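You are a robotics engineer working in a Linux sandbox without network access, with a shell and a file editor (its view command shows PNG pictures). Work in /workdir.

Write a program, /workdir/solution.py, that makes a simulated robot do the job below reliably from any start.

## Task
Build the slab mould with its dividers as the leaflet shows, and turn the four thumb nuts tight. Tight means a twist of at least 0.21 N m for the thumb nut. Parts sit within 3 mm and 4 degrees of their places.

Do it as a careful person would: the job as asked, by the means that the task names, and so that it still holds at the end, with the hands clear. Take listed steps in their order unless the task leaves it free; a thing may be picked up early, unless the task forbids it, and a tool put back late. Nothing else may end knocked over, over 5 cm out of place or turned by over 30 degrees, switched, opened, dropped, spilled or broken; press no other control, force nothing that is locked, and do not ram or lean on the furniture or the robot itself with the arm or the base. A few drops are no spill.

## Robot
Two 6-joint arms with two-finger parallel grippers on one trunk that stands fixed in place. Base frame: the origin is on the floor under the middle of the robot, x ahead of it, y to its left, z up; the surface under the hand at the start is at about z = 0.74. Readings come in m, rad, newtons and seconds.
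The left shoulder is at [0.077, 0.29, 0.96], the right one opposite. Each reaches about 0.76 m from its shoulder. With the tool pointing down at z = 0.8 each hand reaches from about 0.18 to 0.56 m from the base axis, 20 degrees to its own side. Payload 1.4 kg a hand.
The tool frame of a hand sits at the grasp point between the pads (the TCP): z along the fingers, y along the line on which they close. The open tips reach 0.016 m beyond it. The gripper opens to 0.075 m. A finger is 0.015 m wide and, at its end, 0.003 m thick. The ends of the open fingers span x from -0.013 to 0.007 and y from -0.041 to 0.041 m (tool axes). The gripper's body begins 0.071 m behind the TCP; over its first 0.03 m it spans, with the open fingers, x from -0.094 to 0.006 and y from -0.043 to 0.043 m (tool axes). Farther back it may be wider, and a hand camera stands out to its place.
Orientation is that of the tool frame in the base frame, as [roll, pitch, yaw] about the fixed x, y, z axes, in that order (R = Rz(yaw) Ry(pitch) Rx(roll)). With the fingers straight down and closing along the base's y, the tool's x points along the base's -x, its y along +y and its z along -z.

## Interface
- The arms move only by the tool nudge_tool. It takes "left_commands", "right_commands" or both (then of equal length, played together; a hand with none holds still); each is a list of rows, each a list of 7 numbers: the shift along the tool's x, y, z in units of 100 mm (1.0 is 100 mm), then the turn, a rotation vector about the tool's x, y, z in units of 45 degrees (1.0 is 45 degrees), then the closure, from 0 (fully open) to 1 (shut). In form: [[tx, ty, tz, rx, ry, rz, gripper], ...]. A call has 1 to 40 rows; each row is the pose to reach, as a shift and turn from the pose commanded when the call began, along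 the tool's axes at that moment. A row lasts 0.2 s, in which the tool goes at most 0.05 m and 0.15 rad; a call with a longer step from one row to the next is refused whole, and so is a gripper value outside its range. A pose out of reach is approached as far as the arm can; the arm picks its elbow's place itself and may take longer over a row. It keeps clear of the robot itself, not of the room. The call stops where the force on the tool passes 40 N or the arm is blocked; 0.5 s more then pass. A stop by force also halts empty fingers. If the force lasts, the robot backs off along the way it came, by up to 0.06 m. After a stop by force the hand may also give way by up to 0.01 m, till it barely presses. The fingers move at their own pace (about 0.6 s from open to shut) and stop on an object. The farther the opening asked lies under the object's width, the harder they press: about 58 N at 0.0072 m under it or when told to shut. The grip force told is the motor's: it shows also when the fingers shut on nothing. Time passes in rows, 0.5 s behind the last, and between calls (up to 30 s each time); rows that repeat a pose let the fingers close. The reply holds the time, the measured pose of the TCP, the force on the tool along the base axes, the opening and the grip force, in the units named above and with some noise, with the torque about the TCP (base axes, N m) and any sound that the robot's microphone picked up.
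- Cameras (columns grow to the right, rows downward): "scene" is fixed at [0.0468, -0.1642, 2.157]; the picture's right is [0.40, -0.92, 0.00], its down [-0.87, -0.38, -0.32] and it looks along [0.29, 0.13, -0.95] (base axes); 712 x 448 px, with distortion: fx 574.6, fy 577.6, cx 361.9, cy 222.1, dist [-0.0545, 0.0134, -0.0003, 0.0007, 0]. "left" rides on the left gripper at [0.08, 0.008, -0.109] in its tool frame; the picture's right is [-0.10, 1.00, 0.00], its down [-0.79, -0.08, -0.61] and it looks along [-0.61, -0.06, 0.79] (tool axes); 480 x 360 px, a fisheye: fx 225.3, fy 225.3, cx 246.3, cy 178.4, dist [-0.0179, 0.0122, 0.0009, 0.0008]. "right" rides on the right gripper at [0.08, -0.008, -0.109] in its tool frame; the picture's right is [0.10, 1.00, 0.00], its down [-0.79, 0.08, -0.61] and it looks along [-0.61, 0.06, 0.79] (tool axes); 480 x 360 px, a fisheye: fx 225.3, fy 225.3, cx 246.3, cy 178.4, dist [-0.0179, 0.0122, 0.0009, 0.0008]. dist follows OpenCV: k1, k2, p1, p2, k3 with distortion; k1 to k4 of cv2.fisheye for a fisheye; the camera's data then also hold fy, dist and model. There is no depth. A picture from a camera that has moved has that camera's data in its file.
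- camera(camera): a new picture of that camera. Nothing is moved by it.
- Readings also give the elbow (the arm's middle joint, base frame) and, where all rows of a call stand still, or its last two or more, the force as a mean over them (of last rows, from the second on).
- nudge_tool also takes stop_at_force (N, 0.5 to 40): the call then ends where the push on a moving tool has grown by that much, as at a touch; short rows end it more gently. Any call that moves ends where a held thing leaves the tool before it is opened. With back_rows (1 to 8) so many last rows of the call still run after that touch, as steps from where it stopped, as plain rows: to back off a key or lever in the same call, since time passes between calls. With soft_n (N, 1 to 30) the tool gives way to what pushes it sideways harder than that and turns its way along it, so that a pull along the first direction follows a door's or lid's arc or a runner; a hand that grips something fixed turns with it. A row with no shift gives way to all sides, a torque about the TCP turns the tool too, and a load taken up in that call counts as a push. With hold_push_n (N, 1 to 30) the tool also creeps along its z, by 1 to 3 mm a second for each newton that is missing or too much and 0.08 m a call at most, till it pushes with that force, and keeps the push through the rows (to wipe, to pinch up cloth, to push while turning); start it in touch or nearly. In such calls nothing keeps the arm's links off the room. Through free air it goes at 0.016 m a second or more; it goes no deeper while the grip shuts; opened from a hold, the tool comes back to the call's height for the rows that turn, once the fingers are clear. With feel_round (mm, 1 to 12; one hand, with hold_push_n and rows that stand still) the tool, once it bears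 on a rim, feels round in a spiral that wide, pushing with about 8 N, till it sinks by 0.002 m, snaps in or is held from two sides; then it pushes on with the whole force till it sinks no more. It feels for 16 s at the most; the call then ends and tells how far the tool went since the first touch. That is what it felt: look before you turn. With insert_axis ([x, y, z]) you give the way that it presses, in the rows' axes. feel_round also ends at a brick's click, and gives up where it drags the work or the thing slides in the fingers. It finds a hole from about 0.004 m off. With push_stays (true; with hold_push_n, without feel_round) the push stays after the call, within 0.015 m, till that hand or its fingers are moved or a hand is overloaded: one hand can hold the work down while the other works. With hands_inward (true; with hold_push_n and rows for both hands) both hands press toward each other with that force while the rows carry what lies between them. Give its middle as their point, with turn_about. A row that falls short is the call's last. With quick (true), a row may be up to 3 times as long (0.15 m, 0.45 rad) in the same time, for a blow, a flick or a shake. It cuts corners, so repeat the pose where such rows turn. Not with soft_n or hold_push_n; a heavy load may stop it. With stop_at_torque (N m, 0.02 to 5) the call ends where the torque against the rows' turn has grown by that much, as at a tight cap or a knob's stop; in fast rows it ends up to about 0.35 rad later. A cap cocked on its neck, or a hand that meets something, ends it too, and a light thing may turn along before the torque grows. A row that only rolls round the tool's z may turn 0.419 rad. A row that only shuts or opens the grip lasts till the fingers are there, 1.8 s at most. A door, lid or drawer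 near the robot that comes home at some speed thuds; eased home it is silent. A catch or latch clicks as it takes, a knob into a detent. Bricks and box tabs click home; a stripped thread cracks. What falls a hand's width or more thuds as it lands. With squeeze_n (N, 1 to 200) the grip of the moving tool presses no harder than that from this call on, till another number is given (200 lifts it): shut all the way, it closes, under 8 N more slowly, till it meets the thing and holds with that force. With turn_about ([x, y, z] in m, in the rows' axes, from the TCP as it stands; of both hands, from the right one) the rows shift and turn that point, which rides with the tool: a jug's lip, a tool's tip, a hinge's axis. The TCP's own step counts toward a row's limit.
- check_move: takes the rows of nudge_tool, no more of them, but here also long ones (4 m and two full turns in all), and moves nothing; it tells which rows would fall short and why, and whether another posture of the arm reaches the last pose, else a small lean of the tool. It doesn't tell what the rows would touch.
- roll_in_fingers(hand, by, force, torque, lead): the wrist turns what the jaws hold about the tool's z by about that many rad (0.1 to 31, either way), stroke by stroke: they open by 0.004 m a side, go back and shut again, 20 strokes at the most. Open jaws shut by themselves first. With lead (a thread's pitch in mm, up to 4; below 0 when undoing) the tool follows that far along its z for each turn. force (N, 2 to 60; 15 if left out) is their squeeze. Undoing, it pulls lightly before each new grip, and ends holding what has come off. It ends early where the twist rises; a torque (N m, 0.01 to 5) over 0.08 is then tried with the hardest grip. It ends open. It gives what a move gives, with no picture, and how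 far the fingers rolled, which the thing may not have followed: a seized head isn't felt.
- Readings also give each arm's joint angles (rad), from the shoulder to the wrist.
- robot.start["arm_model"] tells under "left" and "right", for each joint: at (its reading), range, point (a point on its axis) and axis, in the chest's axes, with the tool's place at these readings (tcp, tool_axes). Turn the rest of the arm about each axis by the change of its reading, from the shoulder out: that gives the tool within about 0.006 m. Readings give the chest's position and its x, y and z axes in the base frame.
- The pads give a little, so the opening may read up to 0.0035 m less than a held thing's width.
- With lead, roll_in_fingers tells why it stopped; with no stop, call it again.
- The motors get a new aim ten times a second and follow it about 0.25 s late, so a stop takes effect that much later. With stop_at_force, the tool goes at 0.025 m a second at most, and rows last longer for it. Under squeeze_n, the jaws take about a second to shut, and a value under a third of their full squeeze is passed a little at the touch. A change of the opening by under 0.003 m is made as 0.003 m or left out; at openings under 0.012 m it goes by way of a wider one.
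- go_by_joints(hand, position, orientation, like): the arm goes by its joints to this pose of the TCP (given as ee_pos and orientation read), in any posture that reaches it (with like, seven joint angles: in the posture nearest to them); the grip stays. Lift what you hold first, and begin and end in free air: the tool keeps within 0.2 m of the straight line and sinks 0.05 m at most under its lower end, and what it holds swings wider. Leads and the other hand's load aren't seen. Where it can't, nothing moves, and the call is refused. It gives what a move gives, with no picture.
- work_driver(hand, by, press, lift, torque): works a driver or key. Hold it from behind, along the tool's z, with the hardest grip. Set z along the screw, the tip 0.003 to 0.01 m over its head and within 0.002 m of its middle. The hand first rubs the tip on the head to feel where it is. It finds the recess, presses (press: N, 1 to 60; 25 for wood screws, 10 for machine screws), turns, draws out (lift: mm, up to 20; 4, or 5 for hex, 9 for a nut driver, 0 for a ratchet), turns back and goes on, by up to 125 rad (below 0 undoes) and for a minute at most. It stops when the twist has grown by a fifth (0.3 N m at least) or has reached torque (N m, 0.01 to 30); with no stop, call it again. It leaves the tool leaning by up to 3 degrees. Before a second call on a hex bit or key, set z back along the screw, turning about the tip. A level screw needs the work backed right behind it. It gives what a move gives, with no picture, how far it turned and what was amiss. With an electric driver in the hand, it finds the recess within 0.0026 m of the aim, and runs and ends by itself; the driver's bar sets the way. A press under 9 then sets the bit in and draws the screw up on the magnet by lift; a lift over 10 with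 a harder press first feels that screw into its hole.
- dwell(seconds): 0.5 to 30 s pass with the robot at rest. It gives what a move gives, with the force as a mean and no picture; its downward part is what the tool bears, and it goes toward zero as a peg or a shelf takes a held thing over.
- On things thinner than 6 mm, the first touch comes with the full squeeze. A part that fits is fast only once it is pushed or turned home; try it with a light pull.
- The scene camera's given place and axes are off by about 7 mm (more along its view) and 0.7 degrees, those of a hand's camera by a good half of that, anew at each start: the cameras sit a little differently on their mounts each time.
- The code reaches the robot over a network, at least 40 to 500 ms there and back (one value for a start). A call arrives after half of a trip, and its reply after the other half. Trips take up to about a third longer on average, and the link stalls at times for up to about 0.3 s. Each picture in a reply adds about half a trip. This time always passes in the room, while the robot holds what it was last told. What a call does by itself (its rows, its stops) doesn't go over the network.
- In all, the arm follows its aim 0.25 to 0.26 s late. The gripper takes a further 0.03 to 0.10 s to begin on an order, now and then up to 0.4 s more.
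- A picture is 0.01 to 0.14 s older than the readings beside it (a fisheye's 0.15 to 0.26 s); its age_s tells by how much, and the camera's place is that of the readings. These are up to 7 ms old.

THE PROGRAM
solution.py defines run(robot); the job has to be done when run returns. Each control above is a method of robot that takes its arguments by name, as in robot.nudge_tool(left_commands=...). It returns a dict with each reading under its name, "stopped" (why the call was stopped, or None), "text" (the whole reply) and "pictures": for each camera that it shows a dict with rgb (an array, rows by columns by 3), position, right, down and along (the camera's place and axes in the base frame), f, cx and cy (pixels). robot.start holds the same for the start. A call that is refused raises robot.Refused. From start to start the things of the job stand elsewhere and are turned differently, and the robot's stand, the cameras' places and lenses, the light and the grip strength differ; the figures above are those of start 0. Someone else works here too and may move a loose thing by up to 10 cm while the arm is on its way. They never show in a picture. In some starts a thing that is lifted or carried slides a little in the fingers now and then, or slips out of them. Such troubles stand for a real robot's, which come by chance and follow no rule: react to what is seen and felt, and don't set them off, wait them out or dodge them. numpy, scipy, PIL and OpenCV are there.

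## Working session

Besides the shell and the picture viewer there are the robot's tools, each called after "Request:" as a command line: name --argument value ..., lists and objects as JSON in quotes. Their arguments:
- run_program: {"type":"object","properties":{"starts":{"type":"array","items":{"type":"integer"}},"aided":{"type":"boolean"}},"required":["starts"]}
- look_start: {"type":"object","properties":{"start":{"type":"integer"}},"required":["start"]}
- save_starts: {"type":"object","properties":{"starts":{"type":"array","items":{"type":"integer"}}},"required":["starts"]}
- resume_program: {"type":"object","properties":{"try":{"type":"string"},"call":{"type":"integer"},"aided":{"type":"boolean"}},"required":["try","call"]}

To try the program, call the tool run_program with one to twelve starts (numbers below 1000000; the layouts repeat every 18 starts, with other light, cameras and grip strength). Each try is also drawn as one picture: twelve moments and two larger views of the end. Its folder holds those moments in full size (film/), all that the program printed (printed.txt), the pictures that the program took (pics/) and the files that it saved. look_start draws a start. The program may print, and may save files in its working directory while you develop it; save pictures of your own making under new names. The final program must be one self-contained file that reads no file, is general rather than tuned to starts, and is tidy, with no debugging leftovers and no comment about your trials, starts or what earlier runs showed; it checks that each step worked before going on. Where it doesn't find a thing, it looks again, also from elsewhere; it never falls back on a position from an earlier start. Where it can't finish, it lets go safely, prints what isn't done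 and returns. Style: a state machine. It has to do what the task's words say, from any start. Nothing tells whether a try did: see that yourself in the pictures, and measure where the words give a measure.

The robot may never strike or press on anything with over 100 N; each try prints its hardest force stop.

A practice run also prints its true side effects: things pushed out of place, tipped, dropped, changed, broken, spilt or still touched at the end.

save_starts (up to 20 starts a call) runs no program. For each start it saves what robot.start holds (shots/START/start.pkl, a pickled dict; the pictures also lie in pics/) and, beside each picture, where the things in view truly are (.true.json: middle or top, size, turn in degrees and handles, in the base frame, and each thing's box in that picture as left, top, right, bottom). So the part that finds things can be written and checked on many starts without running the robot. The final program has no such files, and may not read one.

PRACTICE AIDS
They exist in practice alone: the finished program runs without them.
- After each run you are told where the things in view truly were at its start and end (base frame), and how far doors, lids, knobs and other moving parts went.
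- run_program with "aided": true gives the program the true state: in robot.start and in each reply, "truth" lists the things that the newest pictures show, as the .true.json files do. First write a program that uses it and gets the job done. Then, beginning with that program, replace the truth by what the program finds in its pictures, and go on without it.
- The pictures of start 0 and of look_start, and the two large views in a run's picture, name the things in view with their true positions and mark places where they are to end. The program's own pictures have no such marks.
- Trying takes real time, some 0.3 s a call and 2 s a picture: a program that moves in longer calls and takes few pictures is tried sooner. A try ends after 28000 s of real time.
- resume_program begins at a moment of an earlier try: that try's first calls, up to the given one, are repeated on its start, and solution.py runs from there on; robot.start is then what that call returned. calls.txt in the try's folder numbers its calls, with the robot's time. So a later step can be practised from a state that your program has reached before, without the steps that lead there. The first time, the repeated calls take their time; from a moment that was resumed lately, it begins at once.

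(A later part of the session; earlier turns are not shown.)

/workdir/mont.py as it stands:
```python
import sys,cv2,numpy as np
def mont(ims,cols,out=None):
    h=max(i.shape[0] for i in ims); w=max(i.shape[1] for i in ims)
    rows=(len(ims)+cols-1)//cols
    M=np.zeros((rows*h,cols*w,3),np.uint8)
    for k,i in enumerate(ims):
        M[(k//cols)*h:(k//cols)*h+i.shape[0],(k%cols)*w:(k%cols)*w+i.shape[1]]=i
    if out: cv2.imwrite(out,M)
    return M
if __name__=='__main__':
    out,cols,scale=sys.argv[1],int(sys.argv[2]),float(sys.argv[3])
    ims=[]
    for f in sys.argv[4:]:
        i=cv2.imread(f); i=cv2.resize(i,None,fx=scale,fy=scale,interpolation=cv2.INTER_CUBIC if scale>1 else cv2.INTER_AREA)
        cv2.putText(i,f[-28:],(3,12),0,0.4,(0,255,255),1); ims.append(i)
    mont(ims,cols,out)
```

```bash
        arm = min((arm for arm in self.arms if not arm.held), key=lambda arm: norm(arm.root[:3, 3] - part.world()[:3, 3]))
        self.face(arm, apply(part.parent.world(), part.parent.shape.filling(1)), nearest=0.2)
        self.doubt(part, 1)
        seen = self.look(arm)
        return part not in seen and bool(set(seen) & set(self.family(part.parent)))

    def adopt(self, part):
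        """Notes a part that has been found in one of its seats as seated."""
        for seat in self.empty_seats(part.shape):
            for pose in self.base.world() @ seat @ turns(part.shape):
                if np.all(np.abs(self.misfit(part, pose)) < [0.004, 0.004, 0.008 if part.shape is NUT else SEATED]):
                    part.attach(self.base)
                    self.belief.loosen(part, IN_SEAT, keep=0)

    def arrange(self):
        """Draws the base and then the racks within reach, putting nuts aside that lie in the way."""
        thing = self.to_arrange[0]
        if self.goal is None:
            self.goal = self.base_goal() if thing is self.base else self.rack_goal(thing)
        if self.goal is not None:
            note("goal", thing.shape.name, thing.T[:2, 3].round(3), round(yaw_of(thing.T) / DEG), self.goal[:2, 3].round(3), round(yaw_of(self.goal) / DEG))  #dbg
            nuts, way = self.nuts_in_way(thing, self.goal)
            if nuts:
                self.grasp = self.grasp_for_parking(nuts[0], way)
                if self.grasp is None:
                    raise Trouble("there is no place to put a thumb nut aside")
                self.spot = self.grasp.place
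                return "pick"
            grasps = self.choose_handles(thing, self.goal)
            if grasps:
                self.drag(thing, grasps, self.goal)
                self.advanced()
        self.goal = None
        self.to_arrange.pop(0)
        return "choose"

    def plan(self):
        """Chooses the next part and how to get it: straight to its seat, or else by a detour."""
        parts = self.strays()[:1] or self.loose(self.due())
        part, shape = parts[0], parts[0].shape
        direct = detour = None
        if shape is self.due():
            options = filter(None, map(self.grasp_for_seat, [part] if shape in (END_WALL, BAR) else parts))
            direct = min(options, key=lambda grasp: grasp.cost, default=None)
        if not direct or direct.cost > (7 if shape in (END_WALL, BAR) else 12):
            self.goal = self.choose_hook(part) if shape is BAR and self.stands(part) else None
            if self.goal:
                return "fetch"
            if shape in STEADY and tilt_of(part.world()) < 20 * DEG:
                detour = self.grasp_for_regrasp(part) if shape is self.due() else self.grasp_for_parking(part, [self.base])
        self.grasp, self.spot = detour or direct or self.grasp_for_hand_over(part), detour and detour.place
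        if self.grasp is None:
            self.missing.append(part)
            self.to_arrange += part.chain()[1:]
            raise Trouble(f"no hand can take the {shape.name}")
        return "pick"

    def fetch(self):
        self.hook(self.loose(BAR)[0], *self.goal)
        self.goal = None
        return self.count_pick("choose")

    def count_pick(self, following):
        self.picks += 1
        return following if self.picks <= MOST_PICKS else "give_up"

    def pick(self):
        g = self.grasp  #dbg
        note("grasp", g.thing.shape.name, g.thing.world()[:3, 3].round(3), g.arm.hand, "cost", round(g.cost, 1), "along", round(g.hold[0, 3] / MM), "tilt", round(180 - tilt_of(g.hold) / DEG), "lean", round(norm(twist(inv(g.hold) @ g.reach)[3:]) / DEG), "to", g.place[:3, 3].round(3), self.spot is None)  #dbg
        self.pick_up(self.grasp)
        return self.count_pick("carry")

    def carry(self):
        """Decides where the held part goes: to the spot planned for it, to a seat, or to the other hand."""
        arm = self.holder()
        part, shape = arm.held, arm.held.shape
        if self.spot is not None and self.choose_place(arm, self.spot[None], 0.03) is not None:
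            return "put_down"
        places = self.seat_poses(shape) if shape is self.due() else self.spots(part, 0.03)
        place = self.choose_place(arm, places, HOVER[shape])
        if place is not None and shape is self.due():
            self.seat = inv(self.base.world()) @ place
            return "fit"
        if place is None and shape in STEADY:
            place = self.choose_place(arm, self.spots(part, 0.03), 0.03)
        self.spot, self.grasp = place, place is None and self.choose_hand_over(arm, places[:40]) or None
        if place is None and self.grasp is None:
            raise Trouble(f"the {shape.name} is held awkwardly")
        return "pass_on" if self.grasp else "put_down"

    def put_down(self):
        self.set_down(self.holder(), self.spot)
        self.spot = None
        return "choose"

    def pass_on(self):
        g = self.grasp  #dbg
        note("hand-over", g.arm.hand, "cost", round(g.cost, 1), (twist(g.place) / sigma(1, 1)).round(), "along", round(g.hold[0, 3] / MM), "tilt", round(180 - tilt_of(g.hold) / DEG))  #dbg
        self.hand_over(self.grasp)
        return self.count_pick("carry")

    def fit(self):
        arm = self.holder()
        self.part = arm.held
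        if not any(self.insert(arm, self.seat, end) for end in (1, -1, 1)):
            if self.part.shape in STEADY:
                self.spot = self.choose_place(arm, self.spots(self.part, 0.03), 0.03)
            raise Trouble(f"the {self.part.shape.name} does not go in")
        return "check"

    def check(self):
        """Looks whether the part sits in its seat."""
        part, is_nut = self.part, self.part.shape is NUT
        part.T = raised(self.seat, (THREAD_START - NUT_SEAT) * MM * is_nut)
        self.belief.loosen(part, IN_SEAT, keep=0)
        seen = self.look(*self.arms)
        note("checked", part.shape.name, part in seen, (twist(inv(self.seat) @ part.T) / sigma(1, 1)).round(1))  #dbg
        if not is_nut and (part not in seen or self.misfit(part, self.base.world() @ self.seat)[:, 2].max() > SEATED):
            part.attach(None)
            self.missing.insert(0, part)
            raise Trouble(f"the {part.shape.name} is not seen in its seat")
        self.advanced()
        return "choose"

    def screw(self):
        nut = self.slack_nuts()[0]
        self.twists[nut] = self.screw_down(nut)
        nut.T = upright(nut.T, NUT_SEAT * MM)
        self.belief.loosen(nut, IN_SEAT)
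        self.advanced()
        return "choose"

    def recover(self):
        """Gets the hands into free air."""
        for arm in self.arms:
            if arm.has_lost():
                part, arm.held = arm.held, None
                part.parent, part.T = None, upright(part.world(), TABLE)
                self.missing.insert(0, part)
                self.spot = None
                self.rise(arm, 0.03)
        self.relax(self.arms)
        for arm in self.arms:
            if not arm.held and arm.opening < arm.width - 2 * MM:
                self.grip([arm], min(arm.width + 0.013, WIDEST))
            if arm.T[2, 3] < TABLE + 0.15:
                self.rise(arm, TABLE + 0.15 - arm.T[2, 3])
        self.goal = None
        return "choose" if self.patch else "survey"

    def give_up(self):
        """Lays down what is held."""
        self.recover()
        arm = self.holder()
        if arm:
            part = arm.held
            spots = self.spots(part, 0.04) @ part.shape.turned(X, 0)
            place = self.choose_place(arm, spots, 0.03)
            if place is not None:
                self.travel(arm, arm.posture(raised(place, 0.03) @ inv(part.T)))
            drop = apply(part.world(), part.shape.filling(1))[:, 2].min() - TABLE
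            self.lower(arm, raised(part.world(), -drop), force=8)
            self.let_go(arm, None)
        return "withdraw"

    def withdraw(self):
        for arm in self.arms:
            self.travel(arm, self.home(arm))
        return "report"

    def report(self):
        if not self.patch:
            print("Not done: the kit was not found, and nothing is built.")
            return None
        undone = [f"{len(self.empty_seats(shape))} x {shape.name} not fitted" for shape in SEATS if self.empty_seats(shape)]
        if len(self.twists) < len(STUDS):
            undone.append(f"{len(STUDS) - len(self.twists)} x thumb nut not tight")
        print("Not done: " + ", ".join(undone) if undone else "The mould is built and its four thumb nuts are tight.")
        return None


def run(robot):
    Job(robot).work()
E
grep -n "grasps(\|\.fits(\|\.watch(\|arranged" src/*.py
```

```text
(no output)
```

```bash
cd /workdir && ls -la && wc -l src/* && cat build.py && cat dev.py && cat solution.py
```

```text
total 1567452
drwxr-xr-x 12 agent agent      4096 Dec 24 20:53 .
drwxr-xr-x 22 root  root       4096 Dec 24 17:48 ..
-rw-r--r--  1 agent agent      1476 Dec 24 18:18 K.pkl
drwxr-xr-x  2 agent agent      4096 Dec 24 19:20 __pycache__
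-rw-r--r--  1 agent agent       484 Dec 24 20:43 build.py
-rw-r--r--  1 agent agent     20018 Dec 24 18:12 cal0.pkl
-rw-r--r--  1 agent agent 802497268 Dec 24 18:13 cal1.pkl
-rw-r--r--  1 agent agent 802316870 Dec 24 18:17 cal2.pkl
-rw-r--r--  1 agent agent      1742 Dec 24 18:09 cam.py
-rw-r--r--  1 agent agent      4037 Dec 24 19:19 dev.py
-rw-r--r--  1 agent agent      2268 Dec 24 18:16 dims.py
-rw-r--r--  1 agent agent       195 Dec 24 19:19 dry.sh
-rw-r--r--  1 agent agent       507 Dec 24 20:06 ed.py
-rw-r--r--  1 agent agent       750 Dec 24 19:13 fake.py
-rw-r--r--  1 agent agent       428 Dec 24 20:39 ft.py
-rw-r--r--  1 agent agent      1619 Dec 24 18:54 lay.py
-rw-r--r--  1 agent agent       214 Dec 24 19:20 lg.sh
-rw-r--r--  1 agent agent      3758 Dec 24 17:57 lib.py
-rw-r--r--  1 agent agent       706 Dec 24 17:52 mont.py
drwxr-xr-x  3 agent agent      4096 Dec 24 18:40 old
drwxr-xr-x  2 agent agent      4096 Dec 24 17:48 pics
-rw-r--r--  1 agent agent       536 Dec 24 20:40 plot.py
-rw-r--r--  1 agent agent       842 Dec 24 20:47 rk.py
drwxr-xr-x 36 agent agent      4096 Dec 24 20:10 runs
drwxr-xr-x 20 agent agent      4096 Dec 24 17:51 shots
-rw-r--r--  1 agent agent       665 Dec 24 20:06 solution.py
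drwxr-xr-x  2 agent agent      4096 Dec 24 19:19 src
drwxr-xr-x  2 agent agent      4096 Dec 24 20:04 src_v1
drwxr-xr-x  2 agent agent      4096 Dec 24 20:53 src_v2
drwxr-xr-x  3 agent agent      4096 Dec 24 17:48 start0
-rw-r--r--  1 agent agent      1314 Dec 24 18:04 t1.py
-rw-r--r--  1 agent agent      1771 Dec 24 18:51 t10.py
-rw-r--r--  1 agent agent      1337 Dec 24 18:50 t11.py
-rw-r--r--  1 agent agent      1007 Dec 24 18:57 t12.py
-rw-r--r--  1 agent agent       946 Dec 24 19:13 t13.py
-rw-r--r--  1 agent agent       923 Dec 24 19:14 t14.py
-rw-r--r--  1 agent agent      2564 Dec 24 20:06 t15.py
-rw-r--r--  1 agent agent      1008 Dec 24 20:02 t16.py
-rw-r--r--  1 agent agent       853 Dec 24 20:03 t17.py
-rw-r--r--  1 agent agent      1369 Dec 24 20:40 t18.py
-rw-r--r--  1 agent agent      1149 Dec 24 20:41 t19.py
-rw-r--r--  1 agent agent      1718 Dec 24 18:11 t2.py
-rw-r--r--  1 agent agent      1051 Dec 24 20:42 t20.py
-rw-r--r--  1 agent agent      1256 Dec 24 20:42 t21.py
-rw-r--r--  1 agent agent      1094 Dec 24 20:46 t22.py
-rw-r--r--  1 agent agent      3847 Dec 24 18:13 t3.py
-rw-r--r--  1 agent agent      1062 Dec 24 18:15 t4.py
-rw-r--r--  1 agent agent      1524 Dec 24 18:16 t5.py
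-rw-r--r--  1 agent agent      1426 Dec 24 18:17 t6.py
-rw-r--r--  1 agent agent       410 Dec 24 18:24 t7.py
-rw-r--r--  1 agent agent       514 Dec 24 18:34 t8.py
-rw-r--r--  1 agent agent       760 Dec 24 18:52 t9.py
-rw-r--r--  1 agent agent      1849 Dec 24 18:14 tex.py
-rw-r--r--  1 agent agent       695 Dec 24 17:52 tr.py
-rw-r--r--  1 agent agent       877 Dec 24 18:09 tri.py
-rw-r--r--  1 agent agent       786 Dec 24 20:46 tt.py
drwxr-xr-x  2 agent agent      4096 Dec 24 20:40 v
   111 src/a_geo.py
   165 src/b_shapes.py
   341 src/c_vision.py
   101 src/d_kin.py
   343 src/e_arm.py
   267 src/f_find.py
   370 src/g_plan.py
   343 src/h_hand.py
   267 src/i_job.py
  2308 total
# builds the self-contained solution.py from src/
import glob,re,sys
parts=[]
for f in sorted(glob.glob('/workdir/src/*.py')):
    parts.append('\n'.join(l for l in open(f).read().split('\n') if not l.rstrip().endswith('#dbg')).strip('\n'))
s='\n\n\n'.join(parts)+'\n'
compile(s,'solution.py','exec')
assert 'note(' not in s and 'show(' not in s and 'checkpoint' not in s
open(sys.argv[1] if len(sys.argv)>1 else '/workdir/solution.py','w').write(s)
print(len(s.split('\n')),'lines')
import glob,pickle,json,sys,os,time
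import numpy as np, cv2
np.set_printoptions(linewidth=200,suppress=True)
LOG=[sys.stdout]; SHOW=[False]; CALLS=[0]
def note(*a): print(f'[{CALLS[0]}]',*a,file=LOG[0],flush=True)
def show(views,fit):
    if not SHOW[0]: return
    for n,T in zip(fit.free,fit.after): n.T=T
    os.makedirs('fits',exist_ok=True); k=len(glob.glob(f'fits/{CALLS[0]:04d}*'))
    cv2.imwrite(f'fits/{CALLS[0]:04d}_{k}.jpg',mont([draw(v,fit,scale=1.5) for v in views],len(views)),[1,88])
    for n,T in zip(fit.free,fit.before): n.T=T
for _f in sorted(glob.glob('/workdir/src/*.py')):
    exec(compile(open(_f).read(),_f,'exec'),globals())
from mont import mont
def draw(view,fit=None,bodies=None,scale=2,gamma=0.7):
    im=(np.clip(view.picture.rgb/1.3,0,1)**gamma*255)[...,::-1].astype('u1').copy()
    im[view.hidden>0.5]=(im[view.hidden>0.5]*np.array([1.25,0.95,0.85])).clip(0,255).astype('u1')
    im=cv2.resize(im,None,fx=scale,fy=scale,interpolation=cv2.INTER_CUBIC)
    def dot(p,c): cv2.circle(im,tuple(np.round(((p+0.5)*scale-0.5)*8).astype(int).tolist()),5,c,-1,cv2.LINE_AA,3)
    if fit is not None:
        for m in fit.marks:
            if m.view is not view or not len(m.points): continue
            for p,ok,b in zip(view.pixels(apply(m.body.world(),m.points)),m.agree(),m.border):
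                dot(p,((0,255,0) if b else (255,255,0)) if ok else ((0,0,255) if b else (255,0,255)))
    elif bodies:
        for b in bodies:
            for p in visible_edges(view,b,bodies)[1]: dot(p,(0,0,255))
    return im
class Tap:
    """counts and records calls"""
    def __init__(s,robot,record=True): s.r=robot; s.start=robot.start; s.Refused=robot.Refused; s.record=record; s.t0=time.time(); s.f=open('replies.pkl','wb'); pickle.dump(('start',{},dict(robot.start)),s.f)
    def __getattr__(s,name):
        def call(**kw):
            r=getattr(s.r,name)(**kw); CALLS[0]+=1; pickle.dump((name,kw,dict(r)),s.f); s.f.flush()
            if name!='camera' and (r.get('stopped') or 'out of reach' in r['text'] or 'sound' in r['text'] or 'heard' in r['text']): note(name,r['text'][:260].replace('\n',' | '),'...',r['text'][-200:].replace('\n',' | '))
            return r
        return call
def records(run):
    f=open(f'/workdir/runs/{run}/replies.pkl','rb'); out=[]
    while True:
        try: out.append(pickle.load(f))
        except EOFError: return out
class Replay:
    class Refused(Exception): pass
    def __init__(s,run,first=0): s.rec=records(run); s.start=s.rec[0][2]; s.i=first; CALLS[0]=first
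    def __getattr__(s,name):
        def call(**kw):
            s.i+=1; CALLS[0]+=1
            if s.i>=len(s.rec) or s.rec[s.i][0]!=name: raise EOFError(f'replay diverged at {s.i}: {name}')
            return s.rec[s.i][2]
        return call

def save_state(job,tag=''):
    r,job.robot=job.robot,None; rep=job.reply; job.reply={k:v for k,v in dict(rep).items() if k!='pictures'}
    os.makedirs('state',exist_ok=True)
    with open(f'state/{CALLS[0]:04d}.pkl','wb') as f: _P(f).dump(job)
    job.robot=r; job.reply=rep; note('==',tag,'t',rep.get('t'))
_SH={k:v for k,v in list(globals().items()) if isinstance(v,Shape)}
class _P(pickle.Pickler):
    def persistent_id(s,o):
        if isinstance(o,Shape):
            for k,v in _SH.items():
                if v is o: return k
class _U(pickle.Unpickler):
    def persistent_load(s,k): return _SH[k]
def load_state(run,call,robot=None):
    job=_U(open(f'/workdir/runs/{run}/state/{call:04d}.pkl','rb')).load(); CALLS[0]=call
    job.robot=robot
    return job

SAVE=[False]; STOP=[None]
def checkpoint(job):
    if SAVE[0]: save_state(job,job.state)
    if STOP[0] and STOP[0](job): raise KeyboardInterrupt
def go(robot,resume=None,stop=None,prep=None):
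    """dev entry: resume=(run,call)"""
    LOG[0]=open('log.txt','w'); SHOW[0]=True; SAVE[0]=True; STOP[0]=stop
    if resume: job=load_state(*resume); job.robot=Tap(robot)
    else: job=Job(Tap(robot))
    if prep: prep(job)
    try: job.work()
    except KeyboardInterrupt: pass
    return job
import sys
sys.path.insert(0,'/workdir')
from dev import *
def run(robot):
    job=go(robot)
    if len(job.twists)==4 and not job.missing:
        nut=[t for t in job.twists][1]
        arm,stroke=job.choose_strokes(nut)
        job.come_down(arm,nut,inv(nut.T)@stroke[0],0.042,0.025)
        job.grip([arm],0)
        for k in range(1,min(len(stroke),36)):
            job.follow({arm:arm.posture(job.base.world()@stroke[k])[None]},rest=3)
            note('over',k*5,job.twist_felt(arm),((arm.aimed()-arm.q)*1e3).round(),round(arm.width*1e3,1))
            if abs(arm.width-0.027)>0.004: break
        job.relax([arm]); job.grip([arm],0.042); job.rise(arm,0.05)
```

```bash
cd /workdir && cat src/a_geo.py src/b_shapes.py
```

```text
import collections
import contextlib
import functools
import itertools

import cv2
import numpy as np
from scipy.spatial.transform import Rotation

MM = 1e-3
DEG = np.pi / 180
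TABLE = 0.74
X, Y, Z = np.eye(3)
DOWN = np.diag([-1.0, 1, -1, 1])


class Trouble(Exception):
    """A step has not worked."""


# ---------------------------------------------------------------- rigid motions (single or stacked)

def norm(v):
    return np.linalg.norm(v, axis=-1)


def unit(v):
    v = np.asarray(v, float)
    return v / np.maximum(norm(v)[..., None], 1e-12)


def ramp(value, low, high):
    return np.clip((value - low) / (high - low), 0, 1)


def wrap(angle, period=2 * np.pi):
    return (angle + period / 2) % period - period / 2


def grid(*axes):
    """Every combination of the values, as one flat array for each axis."""
    return [values.ravel() for values in np.meshgrid(*axes, indexing="ij")]


def frame(shift=(0, 0, 0), turn=(0, 0, 0)):
    shift, turn = np.broadcast_arrays(np.asarray(shift, float), np.asarray(turn, float))
    T = np.zeros(shift.shape[:-1] + (4, 4))
    T[..., :3, :3] = Rotation.from_rotvec(turn.reshape(-1, 3).copy()).as_matrix().reshape(turn.shape + (3,))
    T[..., :3, 3], T[..., 3, 3] = shift, 1
    return T


def spin(axis, angle):
    return frame(turn=np.multiply.outer(angle, axis))


def slide(axis, distance):
    return frame(np.multiply.outer(distance, axis))


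def planar(x, y, z, yaw):
    return frame(np.stack(np.broadcast_arrays(x, y, z), -1), np.multiply.outer(yaw, Z))


def inv(T):
    out = T.copy()
    out[..., :3, :3] = np.swapaxes(T[..., :3, :3], -1, -2)
    out[..., :3, 3] = -np.einsum("...ji,...j->...i", T[..., :3, :3], T[..., :3, 3])
    return out


def apply(T, points):
    points = np.asarray(points, float)
    if points.ndim == 1:
        return T[..., :3, :3] @ points + T[..., :3, 3]
    return points @ np.swapaxes(T[..., :3, :3], -1, -2) + T[..., None, :3, 3]


def twist(T):
    turn = Rotation.from_matrix(T[..., :3, :3].reshape(-1, 3, 3)).as_rotvec()
    return np.concatenate([T[..., :3, 3], turn.reshape(T.shape[:-2] + (3,))], -1)


def untwist(v):
    return frame(v[..., :3], v[..., 3:])


def between(A, B, share):
    return A @ untwist(np.multiply.outer(share, twist(inv(A) @ B)))


def raised(T, height):
    return slide(Z, height) @ T


def yaw_of(T):
    return np.arctan2(T[..., 1, 0], T[..., 0, 0])


def tilt_of(T):
    return np.arccos(np.clip(T[..., 2, 2], -1, 1))


def sigma(shift, turn):
    """Six standard deviations from mm and degrees."""
    return np.concatenate([np.broadcast_to(shift, 3) * MM, np.broadcast_to(turn, 3) * DEG])


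def as_seen_from(T, doubt):
    """Six standard deviations in the axes of a frame that is turned by T."""
    return np.sqrt(doubt.reshape(2, 3) ** 2 @ T[:3, :3] ** 2).ravel()
# ---------------------------------------------------------------- the kit (drawn in mm)

PLATE, HEIGHT, STUD_TOP, BAR_HEIGHT, NUT_HEIGHT = 16, 45, 89, 12, 16
THREAD_START, NUT_SEAT = 79, 73
STUDS = [(x, y) for x in (-112, 112) for y in (-74, 74)]
CHAMFER = 2


def circle(radius, x=0.0, y=0.0, n=20):
    return [(x + radius * np.cos(a), y + radius * np.sin(a)) for a in np.arange(n) * 2 * np.pi / n]


def box_gap(points, low, high):
    outside = np.maximum(low - points, points - high)
    return norm(np.maximum(outside, 0)) + np.minimum(outside.max(-1), 0)


class Shape:
    """Points along a thing's edges with the normals of the faces that meet there, and boxes that fill it."""

    def __init__(self, name, colour="", boxes=()):
        self.name, self.colour = name, colour
        self.points, self.tangent, self.face_a, self.face_b = (np.zeros((0, 3)) for _ in range(4))
        self.boxes = np.zeros((0, 2, 3))
        for box in boxes:
            self.box(*box)

    def edge(self, p, q, a, b, step=3.0):
        p, q = np.array(p, float), np.array(q, float)
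        n = max(1, int(norm(q - p) / step + 0.13))
        self.points = np.vstack([self.points, (p + np.outer((np.arange(n) + 0.5) / n, q - p)) * MM])
        self.tangent = np.vstack([self.tangent, np.tile(unit(q - p), (n, 1))])
        self.face_a = np.vstack([self.face_a, np.tile(unit(a), (n, 1))])
        self.face_b = np.vstack([self.face_b, np.tile(unit(b), (n, 1))])

    def prism(self, outline, u, v, w, low, high, rims=True, uprights=True):
        """The outline runs anticlockwise in the axes u, v; it is drawn out along w."""
        corners = [a * u + b * v for a, b in outline]
        sides = list(zip(corners, corners[1:] + corners[:1]))
        out = [unit(((q - p) @ v) * u - ((q - p) @ u) * v) for p, q in sides]
        for i, (p, q) in enumerate(sides):
            if rims:
                self.edge(p + low * w, q + low * w, out[i], -w)
                self.edge(p + high * w, q + high * w, out[i], w)
            if uprights and out[i - 1] @ (q - p) < 0:
                self.edge(p + low * w, p + high * w, out[i - 1], out[i])

    def hole(self, x, y, top):
        ring = [np.array([a, b, top - 1.7]) for a, b in circle(3.3, x, y, 12)]
        for p, q in zip(ring, ring[1:] + ring[:1]):
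            self.edge(p, q, Z + 0.45 * unit(np.cross(Z, q - p)), Z - 0.45 * unit(np.cross(Z, q - p)))

    def box(self, x0, x1, y0, y1, z0, z1):
        self.boxes = np.vstack([self.boxes, [np.sort([[x0, y0, z0], [x1, y1, z1]], axis=0) * MM]])
        self.low, self.high = self.boxes[:, 0].min(0), self.boxes[:, 1].max(0)
        self.middle, self.size = (self.low + self.high) / 2, self.high - self.low

    def block(self, x, y, z0, z1):
        self.prism([(-x, -y), (x, -y), (x, y), (-x, y)], X, Y, Z, z0, z1)
        self.box(-x, x, -y, y, z0, z1)
        return self

    def filling(self, step):
        """Points that fill the box round the thing."""
        return np.stack(grid(*(np.linspace(a, b, int((b - a) / step) + 2) for a, b in zip(self.low, self.high))), 1)

    def turned(self, axis, angle):
        """A turn about the thing's middle."""
        return frame(self.middle) @ spin(axis, angle) @ frame(-self.middle)

    def core(self):
        """Points spread through the thing's material."""
        counts = np.ceil(self.size / max(norm(self.size) / 18, 0.005))
        points = self.low + self.size * np.stack(grid(*((np.arange(n) + 0.5) / n for n in counts)), 1)
        return points[box_gap(points[:, None], self.boxes[:, 0], self.boxes[:, 1]).min(1) < 0]

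    def skin(self):
        """Patches that cover the box round the thing: their middles, and their normals times their areas."""
        counts, patches = np.ceil(self.size / max(norm(self.size) / 13, 0.008)), []
        for axis, sign in itertools.product(np.eye(3), (-1, 1)):
            shares = np.stack(grid(*([(sign + 1) / 2] if on else (np.arange(n) + 0.5) / n for n, on in zip(counts, axis))), 1)
            area = self.size.prod() / (self.size @ axis) / len(shares)
            patches += [(point, sign * area * axis) for point in self.low + self.size * shares]
        return np.swapaxes(patches, 0, 1)


def make_base():
    shape = Shape("base", "green", [(-128, 128, -92, 92, 0, PLATE)]).block(131, 95, 2, 14.4)
    for x, y in STUDS:
        shape.box(x - 3, x + 3, y - 3, y + 3, PLATE, STUD_TOP)
    return shape


def make_end_wall():
    half, face, back = 88, 11.5, 6.7
    shape = Shape("end wall", "yellow", [(-half, half, -face, back, 0, HEIGHT)])
    grooves = ((74, 4.3), (24, 2.3), (-24, 2.3), (-74, 4.3))
    for c in (0, CHAMFER):
        outline = [(-half, -face), (half, -face), (half, face)]
        for x, w in grooves:
            outline += [(x + w + c, face), (x + w + c, back), (x - w - c, back), (x - w - c, face)]
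        shape.prism(outline + [(-half, face)], X, Y, Z, CHAMFER - c, HEIGHT - CHAMFER + c, rims=c > 0, uprights=c == 0)
    cuts = [half] + [x + s * w for x, w in grooves for s in (1, -1)] + [-half]
    for a, b in zip(cuts[::2], cuts[1::2]):
        shape.box(a, b, back, face, 0, HEIGHT)
    for x in (-74, 74):
        shape.hole(x, -2.5, HEIGHT)
    return shape


def make_divider(name, colour, half, slots, slots_up):
    def level(z):
        return z if slots_up else HEIGHT - z

    shape = Shape(name, colour, [(-half, half, -2, 2, level(0), level(22))])
    cuts = [half] + [x + s * 2.3 for x in slots for s in (1, -1)] + [-half]
    for a, b in zip(cuts[::2], cuts[1::2]):
        shape.box(a, b, -2, 2, level(22), level(HEIGHT))
    outline = [(-half, 0), (half, 0), (half, HEIGHT)]
    for a, b in zip(cuts[1:-1:2], cuts[2::2]):
        outline += [(a + CHAMFER, HEIGHT), (a, HEIGHT - CHAMFER), (a, 22), (b, 22), (b, HEIGHT - CHAMFER), (b - CHAMFER, HEIGHT)]
    outline = [(x, level(z)) for x, z in outline + [(-half, HEIGHT)]]
    shape.prism(outline if slots_up else outline[::-1], X, Z, Y, -2, 2)
    return shape


def make_bar():
    shape = Shape("clamp bar", "brown").block(124, 9, 0, BAR_HEIGHT)
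    for x in (-112, 112):
        shape.hole(x, 0, BAR_HEIGHT)
    return shape


def make_nut():
    shape = Shape("thumb nut", "black", [(-a, a, -b, b, 0, NUT_HEIGHT) for a, b in ((12.5, 5), (5, 12.5), (9.5, 9.5))])
    shape.prism(circle(14.2, n=28), X, Y, Z, 6, NUT_HEIGHT)
    return shape


def make_rack(x, y):
    shape = Shape("rack", "brown", [(-x, x, -y, y, 0, 6), (-x, 16 - x, -y, y, 6, 18), (x - 16, x, -y, y, 6, 18)])
    outline = [(-x, 0), (x, 0), (x, 18), (x - 16, 18), (x - 16, 6), (16 - x, 6), (16 - x, 18), (-x, 18)]
    shape.prism(outline, X, Z, Y, -y, y)
    return shape


BASE, END_WALL, BAR, NUT = make_base(), make_end_wall(), make_bar(), make_nut()
SIDE_WALL = Shape("side wall", "yellow").block(102.5, 4, 0, HEIGHT)
LONG_DIVIDER = make_divider("long divider", "blue", 102.5, (60, 20, -20, -60), True)
SHORT_DIVIDER = make_divider("short divider", "pink", 69.5, (24, -24), False)
STUD = Shape("stud", boxes=[(-3, 3, -3, 3, PLATE, STUD_TOP)])
LONG_RACK, SHORT_RACK = make_rack(48, 83.5), make_rack(56, 76)
RACK_LOADS = {LONG_RACK: [(SIDE_WALL, -67.5), (SIDE_WALL, -22.5), (LONG_DIVIDER, 22.5), (LONG_DIVIDER, 67.5)],
              SHORT_RACK: [(SHORT_DIVIDER, y) for y in (-60, -20, 20, 60)]}

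# The places of the parts on the base, in the leaflet's order.
SEATS = {shape: [planar(x * MM, y * MM, z * MM, yaw * DEG) for x, y, z, yaw in seats] for shape, seats in (
    (END_WALL, [(109.5, 0, PLATE, 90), (-109.5, 0, PLATE, -90)]),
    (SIDE_WALL, [(0, y, PLATE, 0) for y in (74, -74)]),
    (LONG_DIVIDER, [(0, y, PLATE, 0) for y in (24, -24)]),
    (SHORT_DIVIDER, [(x, 0, PLATE, 90) for x in (60, 20, -20, -60)]),
    (BAR, [(0, y, PLATE + HEIGHT, 0) for y in (74, -74)]),
    (NUT, [(x, y, NUT_SEAT, 0) for x, y in STUDS]))}
```

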